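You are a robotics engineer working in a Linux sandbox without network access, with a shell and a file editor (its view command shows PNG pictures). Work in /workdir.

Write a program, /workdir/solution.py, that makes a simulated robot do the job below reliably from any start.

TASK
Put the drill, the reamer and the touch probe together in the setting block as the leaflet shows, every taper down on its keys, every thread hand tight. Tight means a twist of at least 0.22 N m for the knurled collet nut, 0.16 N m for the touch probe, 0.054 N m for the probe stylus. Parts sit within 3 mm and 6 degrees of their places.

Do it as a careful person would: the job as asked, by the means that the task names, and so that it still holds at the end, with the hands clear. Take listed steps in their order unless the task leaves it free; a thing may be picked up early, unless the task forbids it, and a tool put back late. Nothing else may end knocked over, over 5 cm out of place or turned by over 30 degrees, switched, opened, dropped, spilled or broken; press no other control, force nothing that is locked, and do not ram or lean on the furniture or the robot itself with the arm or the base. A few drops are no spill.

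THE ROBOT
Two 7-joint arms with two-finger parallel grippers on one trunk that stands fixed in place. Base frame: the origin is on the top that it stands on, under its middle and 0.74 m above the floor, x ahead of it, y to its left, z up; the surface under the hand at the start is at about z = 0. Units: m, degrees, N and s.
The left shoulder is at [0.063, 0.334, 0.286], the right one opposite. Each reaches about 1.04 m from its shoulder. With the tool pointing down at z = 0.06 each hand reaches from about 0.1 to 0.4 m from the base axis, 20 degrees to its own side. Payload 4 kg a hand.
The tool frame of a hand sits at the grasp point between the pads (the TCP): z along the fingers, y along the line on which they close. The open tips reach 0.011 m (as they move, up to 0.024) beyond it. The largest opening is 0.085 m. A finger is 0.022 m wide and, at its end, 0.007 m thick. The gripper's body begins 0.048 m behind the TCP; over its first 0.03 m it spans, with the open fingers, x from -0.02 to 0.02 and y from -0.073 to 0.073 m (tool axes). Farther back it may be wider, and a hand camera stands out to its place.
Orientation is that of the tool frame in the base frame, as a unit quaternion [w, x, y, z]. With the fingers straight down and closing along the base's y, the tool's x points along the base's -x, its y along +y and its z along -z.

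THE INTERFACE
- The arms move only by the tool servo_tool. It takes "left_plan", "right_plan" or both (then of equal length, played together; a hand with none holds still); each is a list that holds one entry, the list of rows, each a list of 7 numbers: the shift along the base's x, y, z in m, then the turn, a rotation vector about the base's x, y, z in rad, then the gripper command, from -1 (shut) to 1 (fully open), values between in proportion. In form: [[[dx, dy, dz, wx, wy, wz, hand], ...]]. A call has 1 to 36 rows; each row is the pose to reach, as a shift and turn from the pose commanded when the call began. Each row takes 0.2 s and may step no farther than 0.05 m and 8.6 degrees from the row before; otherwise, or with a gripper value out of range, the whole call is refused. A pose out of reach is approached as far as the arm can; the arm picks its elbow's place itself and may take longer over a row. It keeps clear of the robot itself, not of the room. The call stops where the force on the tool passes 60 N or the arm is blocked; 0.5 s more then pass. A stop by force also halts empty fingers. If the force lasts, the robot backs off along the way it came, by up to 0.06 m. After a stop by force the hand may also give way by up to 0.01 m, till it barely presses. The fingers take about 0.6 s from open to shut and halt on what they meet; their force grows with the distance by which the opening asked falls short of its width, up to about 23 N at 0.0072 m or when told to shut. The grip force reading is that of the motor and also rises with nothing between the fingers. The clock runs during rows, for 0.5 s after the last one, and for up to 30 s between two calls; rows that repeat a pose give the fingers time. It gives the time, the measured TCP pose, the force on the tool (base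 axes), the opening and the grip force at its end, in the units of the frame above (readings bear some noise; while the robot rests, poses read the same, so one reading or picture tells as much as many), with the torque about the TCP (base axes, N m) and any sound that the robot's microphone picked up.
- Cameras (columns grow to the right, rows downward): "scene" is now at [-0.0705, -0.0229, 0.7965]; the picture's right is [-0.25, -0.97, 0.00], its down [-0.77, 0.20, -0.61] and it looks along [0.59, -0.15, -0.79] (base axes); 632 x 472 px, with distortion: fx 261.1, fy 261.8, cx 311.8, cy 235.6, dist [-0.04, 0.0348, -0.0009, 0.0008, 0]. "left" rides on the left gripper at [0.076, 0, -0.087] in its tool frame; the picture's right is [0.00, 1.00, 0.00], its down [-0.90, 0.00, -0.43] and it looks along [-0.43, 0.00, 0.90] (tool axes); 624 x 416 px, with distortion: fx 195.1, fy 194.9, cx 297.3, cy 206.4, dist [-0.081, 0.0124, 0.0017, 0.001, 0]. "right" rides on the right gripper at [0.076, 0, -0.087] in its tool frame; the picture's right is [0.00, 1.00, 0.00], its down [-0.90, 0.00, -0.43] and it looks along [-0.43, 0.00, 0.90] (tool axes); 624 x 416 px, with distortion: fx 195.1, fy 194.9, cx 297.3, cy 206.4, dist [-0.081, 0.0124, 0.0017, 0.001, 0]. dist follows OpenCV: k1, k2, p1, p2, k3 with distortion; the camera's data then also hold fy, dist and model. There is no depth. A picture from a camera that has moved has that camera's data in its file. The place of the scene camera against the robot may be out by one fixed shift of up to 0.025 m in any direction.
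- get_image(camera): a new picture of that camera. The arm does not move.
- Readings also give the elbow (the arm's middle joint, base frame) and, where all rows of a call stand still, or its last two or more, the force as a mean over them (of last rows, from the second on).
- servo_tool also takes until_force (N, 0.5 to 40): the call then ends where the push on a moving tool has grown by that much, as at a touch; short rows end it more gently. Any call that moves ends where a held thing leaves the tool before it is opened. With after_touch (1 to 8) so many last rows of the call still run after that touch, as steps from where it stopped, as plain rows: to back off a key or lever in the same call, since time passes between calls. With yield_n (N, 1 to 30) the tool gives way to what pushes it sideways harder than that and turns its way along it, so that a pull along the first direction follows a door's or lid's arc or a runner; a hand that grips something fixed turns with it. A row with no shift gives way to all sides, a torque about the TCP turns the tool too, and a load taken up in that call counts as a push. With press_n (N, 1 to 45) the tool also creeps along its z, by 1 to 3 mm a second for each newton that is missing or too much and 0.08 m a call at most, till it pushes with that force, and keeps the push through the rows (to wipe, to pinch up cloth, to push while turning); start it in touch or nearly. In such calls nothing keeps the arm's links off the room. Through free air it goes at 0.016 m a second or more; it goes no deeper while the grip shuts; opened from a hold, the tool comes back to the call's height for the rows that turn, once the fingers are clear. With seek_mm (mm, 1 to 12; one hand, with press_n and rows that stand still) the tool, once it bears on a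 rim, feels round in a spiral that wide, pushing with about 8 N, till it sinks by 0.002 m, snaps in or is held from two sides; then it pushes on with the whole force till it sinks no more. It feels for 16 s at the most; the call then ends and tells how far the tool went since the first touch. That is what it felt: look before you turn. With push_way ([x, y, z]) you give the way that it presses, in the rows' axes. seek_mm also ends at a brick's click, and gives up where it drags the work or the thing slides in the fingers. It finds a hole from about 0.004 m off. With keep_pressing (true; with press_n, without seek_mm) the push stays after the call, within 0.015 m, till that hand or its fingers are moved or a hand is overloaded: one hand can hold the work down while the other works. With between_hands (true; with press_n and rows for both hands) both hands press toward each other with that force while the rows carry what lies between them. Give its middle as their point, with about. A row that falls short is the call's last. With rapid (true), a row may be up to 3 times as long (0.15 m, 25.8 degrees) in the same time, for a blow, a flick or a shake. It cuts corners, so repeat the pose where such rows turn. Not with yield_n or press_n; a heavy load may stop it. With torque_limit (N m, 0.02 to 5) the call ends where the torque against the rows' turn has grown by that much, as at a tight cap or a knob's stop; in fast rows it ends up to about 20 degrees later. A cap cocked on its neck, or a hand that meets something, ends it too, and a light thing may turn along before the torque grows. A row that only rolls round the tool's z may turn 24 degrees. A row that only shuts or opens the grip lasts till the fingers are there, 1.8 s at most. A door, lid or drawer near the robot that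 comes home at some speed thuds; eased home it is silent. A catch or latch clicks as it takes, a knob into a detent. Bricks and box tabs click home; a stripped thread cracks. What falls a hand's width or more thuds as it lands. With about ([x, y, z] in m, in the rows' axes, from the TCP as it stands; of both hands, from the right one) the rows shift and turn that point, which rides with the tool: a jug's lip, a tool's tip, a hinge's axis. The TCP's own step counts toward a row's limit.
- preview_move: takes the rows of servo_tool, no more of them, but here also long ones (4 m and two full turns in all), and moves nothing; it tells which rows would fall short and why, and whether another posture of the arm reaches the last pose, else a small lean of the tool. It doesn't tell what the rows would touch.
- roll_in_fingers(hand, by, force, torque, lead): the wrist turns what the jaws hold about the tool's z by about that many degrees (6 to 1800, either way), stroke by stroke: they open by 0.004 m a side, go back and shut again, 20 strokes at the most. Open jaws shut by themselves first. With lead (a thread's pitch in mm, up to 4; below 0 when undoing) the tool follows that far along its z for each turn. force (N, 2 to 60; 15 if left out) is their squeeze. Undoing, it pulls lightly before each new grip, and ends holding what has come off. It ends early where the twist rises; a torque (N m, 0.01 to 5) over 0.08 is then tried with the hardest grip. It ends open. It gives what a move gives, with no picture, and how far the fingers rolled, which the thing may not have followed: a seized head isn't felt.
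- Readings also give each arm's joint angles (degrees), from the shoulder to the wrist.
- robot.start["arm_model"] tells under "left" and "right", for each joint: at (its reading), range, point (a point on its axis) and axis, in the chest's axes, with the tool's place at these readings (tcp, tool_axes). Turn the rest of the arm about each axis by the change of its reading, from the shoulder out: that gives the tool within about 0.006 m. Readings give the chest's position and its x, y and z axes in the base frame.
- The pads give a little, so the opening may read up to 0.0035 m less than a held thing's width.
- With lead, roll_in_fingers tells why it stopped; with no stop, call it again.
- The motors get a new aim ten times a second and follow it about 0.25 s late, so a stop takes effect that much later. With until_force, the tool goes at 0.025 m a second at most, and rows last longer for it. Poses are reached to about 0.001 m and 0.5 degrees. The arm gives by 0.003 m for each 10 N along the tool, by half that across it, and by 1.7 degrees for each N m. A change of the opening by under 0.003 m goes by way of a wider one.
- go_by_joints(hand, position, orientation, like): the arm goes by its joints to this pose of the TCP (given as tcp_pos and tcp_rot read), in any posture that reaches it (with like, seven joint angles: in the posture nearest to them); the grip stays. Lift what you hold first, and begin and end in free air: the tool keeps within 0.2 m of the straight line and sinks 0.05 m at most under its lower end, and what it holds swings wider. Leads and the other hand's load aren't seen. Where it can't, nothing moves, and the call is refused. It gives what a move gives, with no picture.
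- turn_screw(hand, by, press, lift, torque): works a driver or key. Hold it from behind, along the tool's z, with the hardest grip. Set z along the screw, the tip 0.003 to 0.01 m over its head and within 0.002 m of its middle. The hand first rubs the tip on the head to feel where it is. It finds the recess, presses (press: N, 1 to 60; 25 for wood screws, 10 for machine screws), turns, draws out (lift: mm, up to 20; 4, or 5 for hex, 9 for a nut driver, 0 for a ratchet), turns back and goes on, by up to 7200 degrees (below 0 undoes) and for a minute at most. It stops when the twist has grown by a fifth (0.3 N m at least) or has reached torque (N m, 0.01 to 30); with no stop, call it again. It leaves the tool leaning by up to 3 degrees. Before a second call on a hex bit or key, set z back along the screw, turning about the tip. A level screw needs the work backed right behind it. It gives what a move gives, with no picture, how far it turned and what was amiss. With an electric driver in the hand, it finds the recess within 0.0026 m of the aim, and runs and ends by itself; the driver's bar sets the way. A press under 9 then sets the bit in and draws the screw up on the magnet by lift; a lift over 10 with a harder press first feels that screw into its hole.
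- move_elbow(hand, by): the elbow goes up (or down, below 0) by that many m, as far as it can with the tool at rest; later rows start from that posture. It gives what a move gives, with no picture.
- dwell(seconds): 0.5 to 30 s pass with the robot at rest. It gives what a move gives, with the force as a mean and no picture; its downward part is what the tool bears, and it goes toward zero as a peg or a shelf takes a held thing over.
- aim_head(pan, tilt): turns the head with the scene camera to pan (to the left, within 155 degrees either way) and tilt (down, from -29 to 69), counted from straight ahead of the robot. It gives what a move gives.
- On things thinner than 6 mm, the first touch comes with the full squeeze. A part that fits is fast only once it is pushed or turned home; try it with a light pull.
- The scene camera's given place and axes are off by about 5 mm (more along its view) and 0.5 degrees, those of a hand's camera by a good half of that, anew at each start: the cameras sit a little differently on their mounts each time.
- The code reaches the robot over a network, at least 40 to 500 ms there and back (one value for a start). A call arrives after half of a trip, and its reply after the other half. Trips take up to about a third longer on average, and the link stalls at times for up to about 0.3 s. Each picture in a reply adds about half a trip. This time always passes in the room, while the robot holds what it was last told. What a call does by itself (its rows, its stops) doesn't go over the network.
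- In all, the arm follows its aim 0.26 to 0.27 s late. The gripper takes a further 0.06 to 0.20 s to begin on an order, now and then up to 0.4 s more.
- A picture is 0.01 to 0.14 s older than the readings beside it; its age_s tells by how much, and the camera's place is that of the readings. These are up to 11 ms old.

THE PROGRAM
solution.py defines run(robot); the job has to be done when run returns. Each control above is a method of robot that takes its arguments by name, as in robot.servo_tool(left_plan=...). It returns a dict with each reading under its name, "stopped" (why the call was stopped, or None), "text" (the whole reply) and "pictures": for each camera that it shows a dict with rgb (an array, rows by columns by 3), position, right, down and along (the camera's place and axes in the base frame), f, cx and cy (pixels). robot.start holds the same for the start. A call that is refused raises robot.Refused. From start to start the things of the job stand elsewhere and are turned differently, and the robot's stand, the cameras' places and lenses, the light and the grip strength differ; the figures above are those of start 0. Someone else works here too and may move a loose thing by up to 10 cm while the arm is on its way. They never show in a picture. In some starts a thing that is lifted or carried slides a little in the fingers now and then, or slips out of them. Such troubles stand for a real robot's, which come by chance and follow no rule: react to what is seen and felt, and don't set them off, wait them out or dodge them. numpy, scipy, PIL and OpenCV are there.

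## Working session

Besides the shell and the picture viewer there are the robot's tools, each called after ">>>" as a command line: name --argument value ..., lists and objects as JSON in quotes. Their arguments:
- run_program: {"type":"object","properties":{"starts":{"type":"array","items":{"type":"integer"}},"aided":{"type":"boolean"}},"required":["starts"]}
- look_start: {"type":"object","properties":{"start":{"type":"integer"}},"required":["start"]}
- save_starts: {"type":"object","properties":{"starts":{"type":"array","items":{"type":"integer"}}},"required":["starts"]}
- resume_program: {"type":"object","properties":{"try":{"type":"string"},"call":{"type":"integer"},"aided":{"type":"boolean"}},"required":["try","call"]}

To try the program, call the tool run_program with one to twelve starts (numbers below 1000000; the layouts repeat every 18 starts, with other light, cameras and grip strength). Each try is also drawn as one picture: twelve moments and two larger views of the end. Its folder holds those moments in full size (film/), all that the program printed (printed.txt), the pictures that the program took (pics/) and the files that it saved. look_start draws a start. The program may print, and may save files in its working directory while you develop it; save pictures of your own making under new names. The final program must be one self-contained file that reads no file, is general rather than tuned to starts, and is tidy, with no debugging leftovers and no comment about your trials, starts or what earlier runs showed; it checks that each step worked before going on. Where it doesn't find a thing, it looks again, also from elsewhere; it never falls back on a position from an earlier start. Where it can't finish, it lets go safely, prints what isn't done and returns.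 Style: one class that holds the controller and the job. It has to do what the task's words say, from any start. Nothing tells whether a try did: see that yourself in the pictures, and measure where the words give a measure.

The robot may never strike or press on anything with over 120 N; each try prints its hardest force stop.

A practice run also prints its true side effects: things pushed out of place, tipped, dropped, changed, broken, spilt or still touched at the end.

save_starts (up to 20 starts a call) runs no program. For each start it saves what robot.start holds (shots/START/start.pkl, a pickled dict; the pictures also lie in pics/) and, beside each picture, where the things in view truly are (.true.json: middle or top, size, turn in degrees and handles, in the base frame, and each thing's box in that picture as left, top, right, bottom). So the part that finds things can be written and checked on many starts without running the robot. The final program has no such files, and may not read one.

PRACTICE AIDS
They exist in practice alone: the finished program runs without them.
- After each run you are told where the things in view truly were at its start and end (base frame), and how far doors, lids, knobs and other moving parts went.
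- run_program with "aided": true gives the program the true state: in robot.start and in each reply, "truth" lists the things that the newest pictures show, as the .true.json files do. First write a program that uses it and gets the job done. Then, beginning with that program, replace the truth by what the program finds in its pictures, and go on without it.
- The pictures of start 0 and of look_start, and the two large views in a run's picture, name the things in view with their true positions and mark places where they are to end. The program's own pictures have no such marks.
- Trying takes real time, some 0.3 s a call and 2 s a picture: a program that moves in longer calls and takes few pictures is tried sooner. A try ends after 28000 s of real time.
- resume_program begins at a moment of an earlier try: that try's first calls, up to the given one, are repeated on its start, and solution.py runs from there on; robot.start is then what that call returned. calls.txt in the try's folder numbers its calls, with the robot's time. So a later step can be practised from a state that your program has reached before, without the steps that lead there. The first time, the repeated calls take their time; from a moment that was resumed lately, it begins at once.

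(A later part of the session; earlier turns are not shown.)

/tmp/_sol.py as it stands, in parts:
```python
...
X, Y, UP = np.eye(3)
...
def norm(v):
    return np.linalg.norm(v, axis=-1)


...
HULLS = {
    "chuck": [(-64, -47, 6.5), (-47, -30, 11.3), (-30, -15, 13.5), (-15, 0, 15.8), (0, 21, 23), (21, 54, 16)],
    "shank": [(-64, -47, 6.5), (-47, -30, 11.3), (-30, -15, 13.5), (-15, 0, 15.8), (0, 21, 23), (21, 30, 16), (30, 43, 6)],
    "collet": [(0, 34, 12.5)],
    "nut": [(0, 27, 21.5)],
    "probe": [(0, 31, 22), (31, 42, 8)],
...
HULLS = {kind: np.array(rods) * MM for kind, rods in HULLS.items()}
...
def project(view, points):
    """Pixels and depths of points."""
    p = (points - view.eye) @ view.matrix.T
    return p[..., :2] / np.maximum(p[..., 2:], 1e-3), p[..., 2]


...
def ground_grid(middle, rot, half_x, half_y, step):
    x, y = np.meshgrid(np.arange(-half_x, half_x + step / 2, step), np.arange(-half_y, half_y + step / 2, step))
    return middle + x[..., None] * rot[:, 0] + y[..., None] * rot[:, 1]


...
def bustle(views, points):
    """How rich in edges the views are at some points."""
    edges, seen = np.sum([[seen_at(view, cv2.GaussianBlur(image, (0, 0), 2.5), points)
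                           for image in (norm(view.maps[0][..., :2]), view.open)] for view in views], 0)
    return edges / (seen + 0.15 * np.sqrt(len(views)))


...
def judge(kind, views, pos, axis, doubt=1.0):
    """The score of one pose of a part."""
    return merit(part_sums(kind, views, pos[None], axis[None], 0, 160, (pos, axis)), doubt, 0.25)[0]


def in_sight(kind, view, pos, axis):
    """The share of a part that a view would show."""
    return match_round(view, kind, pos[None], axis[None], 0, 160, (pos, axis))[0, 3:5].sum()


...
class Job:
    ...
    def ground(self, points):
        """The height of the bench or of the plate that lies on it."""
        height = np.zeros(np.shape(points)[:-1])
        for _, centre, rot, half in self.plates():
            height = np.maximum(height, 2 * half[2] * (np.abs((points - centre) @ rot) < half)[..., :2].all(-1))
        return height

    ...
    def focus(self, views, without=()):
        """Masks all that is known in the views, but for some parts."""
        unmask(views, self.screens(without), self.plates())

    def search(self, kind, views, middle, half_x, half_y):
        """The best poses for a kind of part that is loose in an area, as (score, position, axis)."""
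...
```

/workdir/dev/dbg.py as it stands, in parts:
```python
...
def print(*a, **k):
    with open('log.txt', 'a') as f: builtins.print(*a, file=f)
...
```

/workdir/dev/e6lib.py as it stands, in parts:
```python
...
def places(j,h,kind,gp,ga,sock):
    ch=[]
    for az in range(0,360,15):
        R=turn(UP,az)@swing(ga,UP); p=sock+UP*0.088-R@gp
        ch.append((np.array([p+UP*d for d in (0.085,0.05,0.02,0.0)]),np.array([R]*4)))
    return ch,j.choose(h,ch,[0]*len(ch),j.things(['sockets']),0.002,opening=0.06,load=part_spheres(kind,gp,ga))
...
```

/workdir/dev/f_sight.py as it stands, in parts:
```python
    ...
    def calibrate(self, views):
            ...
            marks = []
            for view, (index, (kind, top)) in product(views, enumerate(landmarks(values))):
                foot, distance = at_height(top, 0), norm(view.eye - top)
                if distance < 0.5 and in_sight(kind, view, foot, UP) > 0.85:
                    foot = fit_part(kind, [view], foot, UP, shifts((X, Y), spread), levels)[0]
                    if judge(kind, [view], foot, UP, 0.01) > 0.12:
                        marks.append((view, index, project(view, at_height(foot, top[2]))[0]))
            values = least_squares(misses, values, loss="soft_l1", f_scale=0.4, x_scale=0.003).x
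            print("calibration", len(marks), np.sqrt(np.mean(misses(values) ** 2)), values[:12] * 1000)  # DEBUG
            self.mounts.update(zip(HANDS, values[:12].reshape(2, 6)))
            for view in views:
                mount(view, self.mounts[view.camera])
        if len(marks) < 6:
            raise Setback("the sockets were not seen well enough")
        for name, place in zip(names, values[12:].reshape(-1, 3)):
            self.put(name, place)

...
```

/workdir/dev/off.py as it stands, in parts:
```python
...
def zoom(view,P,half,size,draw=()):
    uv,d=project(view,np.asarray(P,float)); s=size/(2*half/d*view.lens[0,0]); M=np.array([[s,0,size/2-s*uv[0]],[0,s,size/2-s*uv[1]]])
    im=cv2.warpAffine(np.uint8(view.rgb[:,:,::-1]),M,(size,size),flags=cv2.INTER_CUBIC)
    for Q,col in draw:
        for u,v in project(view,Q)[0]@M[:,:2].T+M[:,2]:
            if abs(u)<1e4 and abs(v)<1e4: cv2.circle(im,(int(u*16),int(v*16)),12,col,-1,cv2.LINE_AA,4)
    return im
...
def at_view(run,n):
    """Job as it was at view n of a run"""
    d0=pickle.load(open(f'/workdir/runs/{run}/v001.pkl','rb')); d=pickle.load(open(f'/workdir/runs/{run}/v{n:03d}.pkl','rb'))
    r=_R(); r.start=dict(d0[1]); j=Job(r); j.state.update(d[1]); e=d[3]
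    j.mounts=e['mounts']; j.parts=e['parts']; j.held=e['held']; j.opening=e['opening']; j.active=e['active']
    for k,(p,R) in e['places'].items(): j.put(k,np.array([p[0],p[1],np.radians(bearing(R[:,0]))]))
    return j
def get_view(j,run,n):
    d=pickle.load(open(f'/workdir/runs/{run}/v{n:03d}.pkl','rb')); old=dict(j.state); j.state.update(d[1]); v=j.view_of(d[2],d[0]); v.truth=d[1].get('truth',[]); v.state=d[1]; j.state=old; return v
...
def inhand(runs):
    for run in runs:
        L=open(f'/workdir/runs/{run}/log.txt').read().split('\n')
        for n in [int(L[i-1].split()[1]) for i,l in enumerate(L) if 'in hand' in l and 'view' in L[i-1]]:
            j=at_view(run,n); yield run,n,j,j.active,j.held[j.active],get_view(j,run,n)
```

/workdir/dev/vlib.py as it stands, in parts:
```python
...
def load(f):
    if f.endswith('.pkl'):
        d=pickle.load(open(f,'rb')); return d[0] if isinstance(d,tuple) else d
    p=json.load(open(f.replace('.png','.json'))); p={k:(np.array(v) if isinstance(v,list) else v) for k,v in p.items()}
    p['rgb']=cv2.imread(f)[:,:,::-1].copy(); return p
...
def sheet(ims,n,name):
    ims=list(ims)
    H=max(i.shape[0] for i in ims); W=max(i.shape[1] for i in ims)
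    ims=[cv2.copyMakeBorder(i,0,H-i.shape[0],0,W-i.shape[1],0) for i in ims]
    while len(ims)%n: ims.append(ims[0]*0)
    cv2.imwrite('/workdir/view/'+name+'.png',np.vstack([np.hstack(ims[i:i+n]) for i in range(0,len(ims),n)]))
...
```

```bash
cd /workdir/runs; awk '/^== 516.8/{f=1} /^== 783.9/{f=0} f' 021_start0/log.txt | grep -v 'hole' | cut -c1-150 | sed -n '30,130p'; grep 'hole' 021_start0/log.txt | head -20
```

```text
   #264 t558.1 l 2r [-0.8,-0.1,-6.0] 0d {'until_force': 5} -> [271.4,-152.8,185.7] F[-0.5,0.3,-1.1] Mz0.0 o24.4 
   #265 t561.4 l 13r [0.6,0.4,-31.3] 0d {'until_force': 4} -> [272.5,-152.3,157.3] F[-0.1,-0.1,0.8] Mz0.0 o24.4 {'stopped': "stopped in row 13 (left h
   foot [ 0.0005 -0.0002  0.1079]
   foot [ 0.0005 -0.0002  0.1079]
   foot [ 0.0005 -0.0002  0.1079]
   foot [ 0.0005 -0.0002  0.1079]
   #266 t562.6 l 2r [0.0,0.0,0.0] 0d  -> [272.5,-152.3,157.2] F[-0.8,0.6,-0.6] Mz0.0 o39.0 
   #267 t564.5 l 7r [-0.5,0.5,90.0] 0d  -> [272.1,-152.3,247.7] F[-1.4,0.0,0.5] Mz0.01 o39.0 
== 564.5 3
   #268 t569.4 l 21r [73.9,-18.1,-56.9] 126d  -> [345.6,-169.7,190.4] F[-0.6,0.6,0.6] Mz-0.02 o39.0 
   view 68 left
   measured collet 0.4 0.1085 err [0.6, 0.6, 0.5] tilt 0/0
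   #270 t571.1 l 4r [-0.4,-0.3,39.7] 0d  -> [345.1,-169.8,229.1] F[-0.1,-0.6,-0.5] Mz-0.02 o39.0 
   #271 t575.0 l go_by_joints  -> [206.0,17.4,144.6] F[0.8,0.5,0.3] Mz0.01 o39.0 
   #272 t579.4 l 19r [12.0,-117.5,46.2] 116d  -> [218.0,-99.8,189.4] F[-0.4,-0.1,-0.6] Mz0.01 o39.0 
   view 69 left
   measured collet 0.33 0.1085 err [0.6, 0.6, 0.5] tilt 0/0
== 579.4 4
   #274 t614.5 l go_by_joints  -> [294.8,-56.6,266.0] F[-0.9,-0.1,-0.4] Mz0.01 o39.0 
   #275 t616.5 l 7r [0.2,0.1,-160.3] 0d  -> [294.7,-56.5,106.1] F[-1.5,0.2,0.1] Mz0.01 o39.0 
   view 70 left
   #277 t620.6 l 16r [31.8,-8.4,-0.4] 97d  -> [326.9,-65.5,105.0] F[-0.2,-0.6,0.6] Mz0.03 o39.0 
   view 71 left
   observed collet 0.04 err [53.1, 33.7, -112.5] tilt 90/0
SETBACK the collet cannot be gripped where it is
== 620.6 4
   #279 t623.1 l 2r [0.0,0.0,0.0] 0d  -> [327.1,-65.4,104.8] F[-0.2,-0.4,0.0] Mz-0.02 o85.2 
   #280 t626.2 l 12r [-54.5,-11.0,78.2] 63d  -> [272.4,-75.4,182.8] F[-0.2,0.1,-0.8] Mz-0.01 o85.2 
   view 72 left
   #282 t631.9 l go_by_joints  -> [267.4,-81.8,182.9] F[-0.1,0.0,0.1] Mz0.01 o85.2 
   view 73 left
   #284 t639.2 l go_by_joints  -> [184.8,-98.7,182.7] F[1.1,0.0,-0.1] Mz0.03 o85.2 
   view 74 left
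   #286 t641.8 l 9r [93.0,158.4,0.3] 45d  -> [277.6,60.2,184.6] F[-0.2,0.6,-0.5] Mz0.03 o85.2 
   view 75 left
carrier [ 0.1428 -0.064  -0.792 ] 0.7745550162699917
leaflet [ 0.7456 -0.2399 -0.8007] 0.43369640818718735
board [ 0.5074 -0.4597 -0.6475] 0.1350703634317304
   review nut 0.58
   #288 t649.3 l 24r [47.7,-209.9,6.2] 153d  -> [324.8,-150.8,190.9] F[-0.1,-0.1,0.1] Mz-0.02 o85.2 
   view 76 left
   measured collet 0.16 0.129 err [84.3, -81.0, 4.0] tilt 90/0
   #290 t652.3 l 10r [0.1,-0.2,250.0] 0d  -> [325.9,-150.9,438.0] F[-0.4,0.4,-0.2] Mz0.01 o85.2 
   #291 t658.0 l go_by_joints  -> [345.1,-223.3,232.9] F[-0.1,-0.3,0.5] Mz-0.01 o85.2 
   view 77 left
   measured collet 0.08 0.105 err [84.3, -81.0, -20.0] tilt 90/0
   #293 t661.6 l go_by_joints  -> [442.3,-162.2,180.8] F[-0.5,-1.7,0.3] Mz-0.01 o85.2 
   #294 t664.9 l go_by_joints  -> [332.9,-204.7,230.7] F[-0.2,0.5,0.0] Mz0.01 o85.2 
   view 78 left
   measured collet 0.07 0.105 err [84.3, -81.0, -20.0] tilt 90/0
   #296 t666.1 l 2r [0.0,0.0,0.0] 0d  -> [332.5,-204.8,230.6] F[-0.8,0.2,0.8] Mz-0.02 o85.2 
   #297 t670.6 l 19r [-6.1,-35.3,-17.6] 113d  -> [326.7,-240.4,214.4] F[0.3,0.2,-0.2] Mz-0.01 o85.2 
   view 79 left
   #299 t672.8 l go_by_joints  -> [467.7,-98.0,213.1] F[-0.4,0.0,0.2] Mz0.01 o85.2 
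   view 80 left
   #301 t677.4 l go_by_joints  -> [114.1,6.0,213.2] F[0.0,0.3,0.0] Mz0.0 o85.2 
   view 81 left
   #303 t681.2 l 15r [-70.6,-104.8,89.8] 90d  -> [43.2,-99.2,302.3] F[0.8,-1.1,0.0] Mz0.02 o85.2 
   #304 t682.8 l 5r [0.3,0.4,-89.3] 0d  -> [44.0,-100.1,213.9] F[0.2,-0.1,-1.3] Mz-0.01 o85.2 
   view 82 left
   #306 t688.2 l go_by_joints  -> [419.7,-152.1,239.1] F[-0.5,-0.2,0.3] Mz-0.02 o85.2 
   #307 t691.2 l 12r [152.7,16.8,-26.1] 58d  -> [571.8,-135.8,212.9] F[0.7,0.5,-0.9] Mz0.02 o85.2 
   view 83 left
   #309 t695.6 l go_by_joints  -> [147.5,-135.4,213.3] F[-0.4,-0.2,-0.4] Mz0.02 o85.2 
   view 84 left
   #311 t700.5 l 20r [205.1,-88.3,511.9] 70d  -> [353.5,-223.3,724.0] F[-0.2,0.0,0.2] Mz0.0 o85.2 
   #312 t702.8 l go_by_joints  -> [197.3,191.9,1229.6] F[0.6,-0.8,-0.1] Mz0.0 o85.2 
   #313 t704.1 r 2r [0.0,0.0,0.0] 0d  -> [157.3,-495.1,1227.5] F[0.2,-1.0,-0.1] Mz-0.04 o85.2 
   #314 t709.5 r 23r [435.9,-243.7,-479.6] 82d  -> [591.8,-740.7,746.6] F[0.5,-0.5,-1.2] Mz-0.03 o85.2 
   #315 t712.9 r go_by_joints  -> [642.9,-522.9,212.4] F[0.8,0.5,0.0] Mz0.01 o85.2 
   view 85 right
   #317 t716.7 r 15r [-423.9,33.9,0.6] 90d  -> [219.2,-487.6,213.5] F[0.2,0.2,0.7] Mz0.01 o85.2 
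   view 86 right
   #319 t721.7 r 20r [494.6,211.0,-0.5] 0d  -> [714.6,-278.1,212.8] F[-0.2,-0.9,0.6] Mz0.01 o85.2 
   view 87 right
   #321 t724.1 r 6r [-52.9,-53.2,-6.7] 14d  -> [659.6,-330.8,205.0] F[0.3,-0.7,0.2] Mz0.0 o85.2 
   #322 t729.0 r go_by_joints  -> [402.6,-96.5,148.0] F[0.4,0.1,0.0] Mz0.0 o85.2 
   #323 t734.3 r go_by_joints  -> [113.4,147.4,213.0] F[0.2,0.1,0.3] Mz-0.01 o85.2 
   view 88 right
   #325 t737.2 r 9r [82.3,-229.7,-26.9] 33d  -> [198.0,-83.5,185.5] F[1.1,0.0,0.4] Mz-0.01 o85.2 
   #326 t741.4 r 18r [374.4,-51.8,27.5] 102d  -> [570.9,-132.9,212.0] F[0.5,0.8,0.1] Mz-0.03 o85.2 
   view 89 right
   #328 t748.0 r go_by_joints  -> [626.5,-288.6,212.9] F[0.7,-0.5,0.3] Mz0.01 o85.2 
   view 90 right
carrier [ 0.1422 -0.0643 -0.782 ] 0.7455276495559193
leaflet [ 0.7406 -0.2406 -0.7985] 0.6742922365267066
board [ 0.5051 -0.4593 -0.702 ] 0.7750329953969433
   review drill 0.57
   review nut 0.6
   review nut 0.61
   found collet 0.23 err [0.0, -0.5, 0.0] tilt 0/0
   #330 t756.8 r 7r [-133.3,79.6,-64.0] 22d  -> [493.0,-209.0,147.9] F[0.6,0.0,0.3] Mz0.03 o85.2 
   #331 t760.5 r 16r [-309.4,336.9,88.3] 19d  -> [181.4,128.8,238.3] F[-0.1,0.4,0.1] Mz-0.04 o85.2 
   #332 t762.5 r 7r [-6.7,60.5,-145.1] 16d  -> [176.7,190.5,92.8] F[0.3,-0.2,-1.0] Mz0.01 o85.2 
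   view 91 right
   #334 t769.9 r go_by_joints  -> [178.2,73.6,93.4] F[-0.6,0.6,0.0] Mz-0.02 o85.2 
   view 92 right
   observed collet 0.28 err [0.2, -0.4, 0.0] tilt 0/0
   plan collet right 0 0.03 0.0 0.045 0.6 plan_seat
   #336 t772.0 r 2r [0.0,0.0,0.0] 0d  -> [178.1,73.7,93.3] F[-0.1,0.6,0.2] Mz0.0 o45.2 
   #337 t774.4 r 9r [-1.9,57.9,16.2] 49d  -> [175.3,130.5,108.5] F[-0.8,0.7,0.2] Mz0.01 o45.2 
   hole drill 0.52 [ 0.5439 -0.4133  0.004 ]
   hole reamer 0.33 [ 0.5052 -0.4592  0.004 ]
   hole reamer 0.29 [ 0.5445 -0.4139  0.004 ]
   hole stylus 0.29 [ 0.4663 -0.5047  0.016 ]
   hole stylus 0.15 [ 0.506  -0.4592  0.016 ]
   hole drill 0.12 [ 0.5055 -0.4593  0.004 ]
   hole reamer 0.09 [ 0.4621 -0.5     0.004 ]
   hole stylus 0.09 [ 0.5453 -0.4128  0.016 ]
   hole drill -0.1 [ 0.4634 -0.5053  0.004 ]
```

```bash
cd /workdir/runs; for r in 019_start12 021_*; do echo $r; grep -h 'roll_in' $r/log.txt | sed -E "s/.*'lead': ([0-9.]+),'torque': ([0-9.]+)\} -> \[[^,]*,[^,]*,([0-9.]+)\].*\{(.*)\}/\2 z\3 \4/; s/'stopped': 'the twist at the wrist rose to the torque asked for'/TIGHT/; s/'fingers rolled'://; s/'strokes'://" | tr '\n' '|'; echo; done; grep -B6 -h 'left the tool' 019_start12/log.txt 021_start0/log.txt | grep -v view | cut -c1-200;  grep -h 'torque_limit' 021_*/log.txt | cut -c1-250
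```

```text
019_start12
0.4 z154.6  830.0, 6|0.4 z153.2 TIGHT, 245.0, 4|0.4 z154.1  950.0, 6|0.4 z154.3 TIGHT, 143.0, 3|0.33 z142.4  840.0, 6|0.33 z142.1 TIGHT, 244.0, 4|0.11 z178.5  860.0, 6|0.11 z178.2 TIGHT, 226.0, 4|
021_start0
0.4 z155.1  900.0, 6|0.4 z154.2 TIGHT, 214.0, 3|0.4 z155.1  780.0, 5|0.4 z154.1 TIGHT, 316.0, 4|0.33 z139.6  900.0, 6|0.33 z138.2 TIGHT, 172.0, 4|0.11 z178.9  900.0, 6|0.11 z178.6 TIGHT, 174.0, 4|
021_start13
0.4 z152.6  900.0, 6|0.4 z152.3 TIGHT, 192.0, 4|0.4 z153.1  850.0, 6|0.4 z153.4 TIGHT, 243.0, 4|0.33 z140.0  900.0, 6|0.33 z139.7 TIGHT, 168.0, 4|0.11 z179.0  900.0, 6|0.11 z178.5 TIGHT, 186.0, 4|
021_start14
0.4 z154.0  900.0, 6|0.4 z153.4 TIGHT, 192.0, 4|0.4 z154.1  870.0, 6|0.4 z153.2 TIGHT, 218.0, 4|0.33 z140.8  860.0, 6|0.33 z139.0 TIGHT, 218.0, 4|0.11 z177.8  860.0, 6|0.11 z177.5 TIGHT, 225.0, 4|
021_start5
0.4 z153.0  870.0, 6|0.4 z153.3 TIGHT, 218.0, 4|0.4 z154.0  900.0, 6|0.4 z154.1 TIGHT, 201.0, 4|0.33 z141.0  830.0, 6|0.33 z140.4 TIGHT, 244.0, 4|0.11 z178.7  900.0, 6|0.11 z178.6 TIGHT, 168.0, 4|
   #101 t264.1 r 2r [0.0,0.0,0.0] 0d  -> [73.3,-153.0,44.0] F[0.3,0.0,0.0] Mz0.03 o46.0 
   in hand 0.25 0.32 believed err [0.0, -0.2, -0.1] tilt 90/89 fit err [-2.5, -0.2, 1.3] tilt 90/89
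   #103 t266.6 r 6r [0.0,0.0,30.0] 0d {'until_force': 25} -> [73.6,-154.0,74.8] F[0.0,0.1,-4.9] Mz-0.02 o46.0 
   #104 t268.2 r 4r [0.0,0.0,60.0] 0d  -> [72.2,-153.4,134.5] F[0.4,0.6,-5.1] Mz0.0 o46.0 
   #105 t273.8 r go_by_joints  -> [109.1,-140.4,258.0] F[-0.1,-0.9,-4.2] Mz0.0 o46.0 
   #106 t280.6 r go_by_joints  -> [378.2,-207.8,183.6] F[0.8,-0.5,-0.1] Mz0.01 o0.2 {'stopped': 'stopped (right hand): the held thing left the tool; the commanded pose is now the measured one','stoppe
SETBACK the right arm stopped: stopped (right hand): the held thing left the tool; the commanded pose is now the measured one
--
   #181 t397.7 l 2r [0.0,0.0,0.0] 0d  -> [386.0,-103.0,31.3] F[0.5,-0.4,0.4] Mz0.0 o45.4 
   in hand chuck 65 0.6 believed err [1.2, 0.1, 0.1] tilt 91/89
   #183 t399.6 l 6r [0.0,0.0,30.0] 0d {'until_force': 25} -> [385.3,-101.9,61.3] F[-0.6,0.9,-4.5] Mz0.01 o45.4 
   #184 t401.0 l 4r [0.0,0.0,60.0] 0d  -> [384.9,-102.9,121.1] F[0.4,-0.2,-4.7] Mz-0.02 o45.4 
== 401.0 2
   #185 t403.2 l go_by_joints  -> [398.1,-116.9,288.3] F[-0.5,1.1,4.1] Mz-0.02 o0.0 {'stopped': 'stopped (left hand): the held thing left the tool; the commanded pose is now the measured one','heard':
SETBACK the left arm stopped: stopped (left hand): the held thing left the tool; the commanded pose is now the measured one
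--
   #432 t952.7 l 2r [-0.4,1.9,-5.9] 0d {'until_force': 8} -> [191.5,-261.4,37.6] F[0.6,0.8,0.1] Mz-0.01 o63.0 
   #433 t953.7 l 2r [-0.3,0.1,-5.0] 1d {'until_force': 8} -> [191.1,-260.8,32.9] F[0.0,-0.6,0.0] Mz-0.01 o63.0 
   #434 t955.1 l 2r [0.0,0.0,0.0] 0d  -> [190.8,-260.8,32.9] F[-0.5,0.9,0.1] Mz-0.01 o42.1 
   in hand nut 0 0.0 believed err [0.4, 0.1, 0.5] tilt 0/0
   #436 t957.0 l 6r [0.0,0.0,30.0] 0d {'until_force': 25} -> [190.7,-260.2,63.6] F[-0.4,0.4,-0.6] Mz-0.01 o42.1 
   #437 t958.7 l 4r [0.0,0.0,60.0] 0d  -> [190.6,-259.8,124.0] F[0.9,-0.5,0.1] Mz-0.01 o0.3 {'stopped': 'stopped in row 4 (left hand): the held thing left the tool; the commanded pose is now the measu
SETBACK the left arm stopped: stopped in row 4 (left hand): the held thing left the tool; the commanded pose is now the measured one
   #86 t199.8 r 26r [0.0,0.0,0.0] 180d {'press_n': 6,'torque_limit': 0.15} -> [272.8,-151.8,132.0] F[0.8,0.3,0.6] Mz-0.02 o31.4 {'stopped': 'stopped in row 3 (right hand): the torque grew by the amount asked; the commanded pose is now the measured on
   #133 t292.1 r 26r [0.0,0.0,0.0] 180d {'press_n': 6,'torque_limit': 0.15} -> [413.2,-294.3,124.7] F[0.5,-1.5,0.2] Mz-0.02 o31.5 {'stopped': 'stopped in row 18 (right hand): the torque grew by the amount asked; the commanded pose is now the measured
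   #235 t504.1 l 26r [0.0,0.0,0.0] 180d {'press_n': 6,'torque_limit': 0.15} -> [342.9,-223.0,129.4] F[-0.6,0.0,0.9] Mz0.01 o31.0 {'stopped': 'stopped in row 26 (left hand): the torque grew by the amount asked; the commanded pose is now the measured o
   #80 t205.8 r 26r [0.0,0.0,0.0] 180d {'press_n': 6,'torque_limit': 0.15} -> [271.3,-152.1,132.7] F[1.4,0.7,-0.3] Mz-0.03 o31.6 {'stopped': 'stopped in row 20 (right hand): the torque grew by the amount asked; the commanded pose is now the measured 
   #136 t341.9 l 26r [0.0,0.0,0.0] 180d {'press_n': 6,'torque_limit': 0.15} -> [342.7,-223.8,134.8] F[0.7,-0.3,-0.6] Mz0.01 o31.5 {'stopped': 'stopped in row 4 (left hand): the torque grew by the amount asked; the commanded pose is now the measured o
   #190 t460.7 r 26r [0.0,0.0,0.0] 180d {'press_n': 6,'torque_limit': 0.15} -> [413.4,-293.8,123.9] F[0.0,1.3,0.2] Mz-0.15 o31.6 {'stopped': 'stopped in row 7 (right hand): the torque grew by the amount asked; the commanded pose is now the measured o
   #78 t207.9 r 26r [0.0,0.0,0.0] 180d {'press_n': 6,'torque_limit': 0.15} -> [307.0,-116.9,133.8] F[0.3,1.1,0.3] Mz-0.29 o31.2 {'stopped': 'stopped in row 11 (right hand): the torque grew by the amount asked; the commanded pose is now the measured o
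   #130 t334.5 r 26r [0.0,0.0,0.0] 180d {'press_n': 6,'torque_limit': 0.15} -> [377.9,-187.1,133.6] F[1.1,0.9,-0.7] Mz-0.01 o31.3 {'stopped': 'stopped in row 14 (right hand): the torque grew by the amount asked; the commanded pose is now the measured
   #202 t535.5 r 26r [0.0,0.0,0.0] 180d {'press_n': 6,'torque_limit': 0.15} -> [448.4,-257.8,125.6] F[0.7,0.7,0.4] Mz-0.16 o31.7 {'stopped': 'stopped in row 26 (right hand): the torque grew by the amount asked; the commanded pose is now the measured 
   #80 t204.4 r 26r [0.0,0.0,0.0] 180d {'press_n': 6,'torque_limit': 0.15} -> [306.7,-117.4,134.0] F[-0.1,-0.6,0.5] Mz-0.02 o31.9 {'stopped': 'stopped in row 10 (right hand): the torque grew by the amount asked; the commanded pose is now the measured
   #138 t335.2 r 26r [0.0,0.0,0.0] 180d {'press_n': 6,'torque_limit': 0.15} -> [448.6,-257.5,124.9] F[2.0,0.8,0.4] Mz-0.03 o31.4 {'stopped': 'stopped in row 19 (right hand): the torque grew by the amount asked; the commanded pose is now the measured 
   #188 t452.0 l 26r [0.0,0.0,0.0] 180d {'press_n': 6,'torque_limit': 0.15} -> [377.9,-187.5,137.1] F[1.4,-0.6,-0.3] Mz-0.04 o31.1 {'stopped': 'stopped in row 3 (left hand): the torque grew by the amount asked; the commanded pose is now the measured 
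```

```bash
cd /workdir/dev; cat > moves.py <<'E'
"""things that changed place while not held"""
import sys,glob,pickle,numpy as np
from types import SimpleNamespace as Thing
for run in sys.argv[1:]:
    seen={}; out=[]
    for f in sorted(glob.glob(run+'/v*.pkl')):
        d=pickle.load(open(f,'rb')); held=[p.kind for p in d[3]['held'].values() if p]
        for t in d[1].get('truth',[]):
            c=np.array(t['centre']); L=seen.setdefault(t['name'],[])
            if c[2]<0.06 and not any(np.linalg.norm(c-o)<0.004 for o in L):
                if len(L)>=(2 if t['name'] in ('collet chuck','collet','knurled collet nut') else 1): out.append(f"v{f[-7:-4]} t{d[1]['t']:.0f} {t['name']} {c.round(3).tolist()} tilt {t.get('tilt')} d{min(np.linalg.norm(c-o) for o in L):.3f} {held or ''}")
                L.append(c)
    print(run.split('/')[-1],'; '.join(out))
E
python moves.py ../runs/019_* ../runs/021_*
cat > t22.py <<'E'
from off import *
run='021_start0'
L=open(f'/workdir/runs/{run}/log.txt').read(); n=int(L[:L.index('calibration')].split('view ')[-1].split()[0]); print(n)
j=at_view(run,n+1); views=[get_view(j,run,i) for i in range(2,n+1)]
p=np.array([0.176,0.132,0]); j.focus(views)
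ims=[]
for v in views:
    s=in_sight('collet',v,p,UP); print(round(s,2),round(norm(v.eye-p),2),round(judge('collet',[v],p,UP,0.01),2),end=' | ')
    if project(v,p)[1]>0.05 and 0<project(v,p)[0][0]<624 and 0<project(v,p)[0][1]<416: ims.append(zoom(v,p+0.017*UP,0.06,200))
print(judge('collet',views,p,UP)); print([(round(s,2),q.round(3),a.round(1)) for s,q,a in j.search('collet',views,j.work,0.55,0.33)[:6]])
print([(round(s,2),q.round(3),a.round(1)) for s,q,a in j.search('collet',views,p,0.05,0.05)[:3]])
sheet(ims,'a',6)
E
python t22.py
```

```text
019_start12 v032 t289 collet chuck [0.474, -0.075, 0.023] tilt 88 d0.261 ; v032 t289 collet [0.393, -0.116, 0.017] tilt 0 d0.013 
019_start13 v030 t284 collet chuck [0.035, -0.08, 0.021] tilt 75 d0.098 ; v038 t428 probe shank [0.49, 0.009, 0.023] tilt 90 d0.248 ; v043 t520 collet [0.342, -0.011, 0.017] tilt 0 d0.198 ; v048 t594 collet [0.66, -0.499, 0.017] tilt 0 d0.388 ; v053 t656 touch probe [0.342, -0.011, 0.021] tilt 0 d0.115 ; v058 t723 touch probe [0.428, -0.096, 0.021] tilt 0 d0.017 ; v063 t792 knurled collet nut [0.257, -0.52, 0.014] tilt 0 d0.164 
019_start14 v047 t445 collet [0.421, -0.017, 0.017] tilt 0 d0.107 ; v052 t487 collet [0.358, 0.131, 0.017] tilt 0 d0.072 ; v057 t532 collet [0.4, 0.003, 0.017] tilt 0 d0.029 ; v062 t571 collet [0.484, -0.04, 0.017] tilt 0 d0.067 ; v067 t614 knurled collet nut [0.399, 0.003, 0.014] tilt 0 d0.164 ; v072 t653 knurled collet nut [0.506, -0.145, 0.014] tilt 0 d0.038 ; v077 t693 collet [0.484, 0.089, 0.017] tilt 0 d0.120 ; v082 t731 collet [0.379, 0.025, 0.017] tilt 0 d0.030 ; v087 t770 collet [0.463, -0.018, 0.017] tilt 0 d0.030 ; v097 t847 collet [0.548, -0.017, 0.017] tilt 0 d0.068 
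019_start15 
021_start0 v043 t365 collet chuck [0.398, -0.087, 0.023] tilt 88 d0.111 ; v049 t409 collet chuck [0.408, -0.07, 0.023] tilt 88 d0.020 ; v116 t965 knurled collet nut [0.189, -0.267, 0.014] tilt 0 d0.006 
021_start13 v078 t746 knurled collet nut [0.511, -0.233, 0.014] tilt 0 d0.060 ; v096 t988 knurled collet nut [0.427, 0.031, 0.014] tilt 0 d0.277 
021_start14 v042 t423 probe shank [0.197, -0.196, 0.019] tilt 74 d0.100 
021_start5 
17
0.0 0.47 0.0 | 0.0 0.72 0.0 | 1.0 0.5 0.28 | 0.06 0.62 0.36 | 0.0 0.6 0.0 | 1.0 0.45 0.23 | 1.0 0.32 0.22 | 1.0 0.42 0.28 | 0.65 0.46 0.27 | 0.64 0.48 0.23 | 0.0 0.93 0.0 | 0.0 0.45 0.0 | 0.0 0.68 0.0 | 1.0 0.5 0.37 | 0.0 0.48 0.0 | 0.13 0.56 0.14 | 0.2100239953990639
[(np.float64(0.05), array([ 0.207, -0.398,  0.   ]), array([0., 0., 1.])), (np.float64(0.05), array([ 0.207, -0.398,  0.   ]), array([0., 0., 1.])), (np.float64(0.0), array([ 0.294, -0.384,  0.   ]), array([0., 0., 1.])), (np.float64(0.0), array([ 0.433, -0.062,  0.   ]), array([0., 0., 1.])), (np.float64(0.0), array([ 0.211, -0.261,  0.   ]), array([0., 0., 1.])), (np.float64(0.0), array([ 0.593, -0.236,  0.   ]), array([0., 0., 1.]))]
[(np.float64(0.22), array([0.176, 0.131, 0.   ]), array([0., 0., 1.])), (np.float64(0.22), array([0.176, 0.131, 0.   ]), array([0., 0., 1.])), (np.float64(0.14), array([0.177, 0.132, 0.034]), array([ 0.,  0., -1.]))]Traceback (most recent call last):
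  File "/workdir/dev/t22.py", line 12, in <module>
    sheet(ims,'a',6)
    ~~~~~^^^^^^^^^^^
  File "/workdir/dev/vlib.py", line 21, in sheet
    while len(ims)%n: ims.append(ims[0]*0)
          ~~~~~~~~^~
TypeError: unsupported operand type(s) for %: 'int' and 'str'
```

```bash
cd /workdir/dev; sed -n 15,30p vlib.py; cat > t22.py <<'E'
from off import *
run='021_start0'
L=open(f'/workdir/runs/{run}/log.txt').read(); n=int(L[:L.index('calibration')].split('view ')[-1].split()[0])
j=at_view(run,n+1); views=[get_view(j,run,i) for i in range(2,n+1)]
p=np.array([0.176,0.132,0]); j.focus(views); kind='collet'
grid = ground_grid(j.work, j.places["block"][1], .55,.33,0.005)
b=bustle(views, grid + (j.ground(grid)[..., None] + HULLS[kind][:, 2].max()) * UP)
print('bustle near',b[norm(grid-p)<0.006], (b>0.14).sum(), b.size)
for z in (0.0,0.017,0.034): print(z,bustle(views, grid + z*UP)[norm(grid-p)<0.006])
print(sheet.__code__.co_varnames)
E
python t22.py
```

```text
    s=size/(2*h); M=np.array([[s,0,size/2-s*u],[0,s,size/2-s*v]])
    return cv2.warpAffine(p['rgb'][:,:,::-1].copy(),M,(size,size),flags=cv2.INTER_CUBIC)
def sheet(ims,n,name):
    ims=list(ims)
    H=max(i.shape[0] for i in ims); W=max(i.shape[1] for i in ims)
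    ims=[cv2.copyMakeBorder(i,0,H-i.shape[0],0,W-i.shape[1],0) for i in ims]
    while len(ims)%n: ims.append(ims[0]*0)
    cv2.imwrite('/workdir/view/'+name+'.png',np.vstack([np.hstack(ims[i:i+n]) for i in range(0,len(ims),n)]))
def ortho(p,O,ex,ey,hx,hy,res):
    xs=np.arange(-hx,hx,res); ys=np.arange(-hy,hy,res)
    P=np.array(O)+xs[None,:,None]*np.array(ex)+ys[:,None,None]*np.array(ey)
    uv=proj(p,P).astype(np.float32)
    return cv2.remap(p['rgb'][:,:,::-1].copy(),uv[...,0],uv[...,1],cv2.INTER_CUBIC)
def ray(p,uv):
    uv=np.asarray(uv,float).reshape(-1,1,2)
    K=np.array([[p['f'],0,p['cx']],[0,p['fy'],p['cy']],[0,0,1]])
bustle near [0.118  0.1286 0.1056 0.1235] 961 29393
0.0 [0.1826 0.2042 0.1603 0.1897]
0.017 [0.1265 0.1261 0.1252 0.1313]
0.034 [0.3009 0.2674 0.2818 0.2367]
('ims', 'n', 'name', 'H', 'W', 'i')
```

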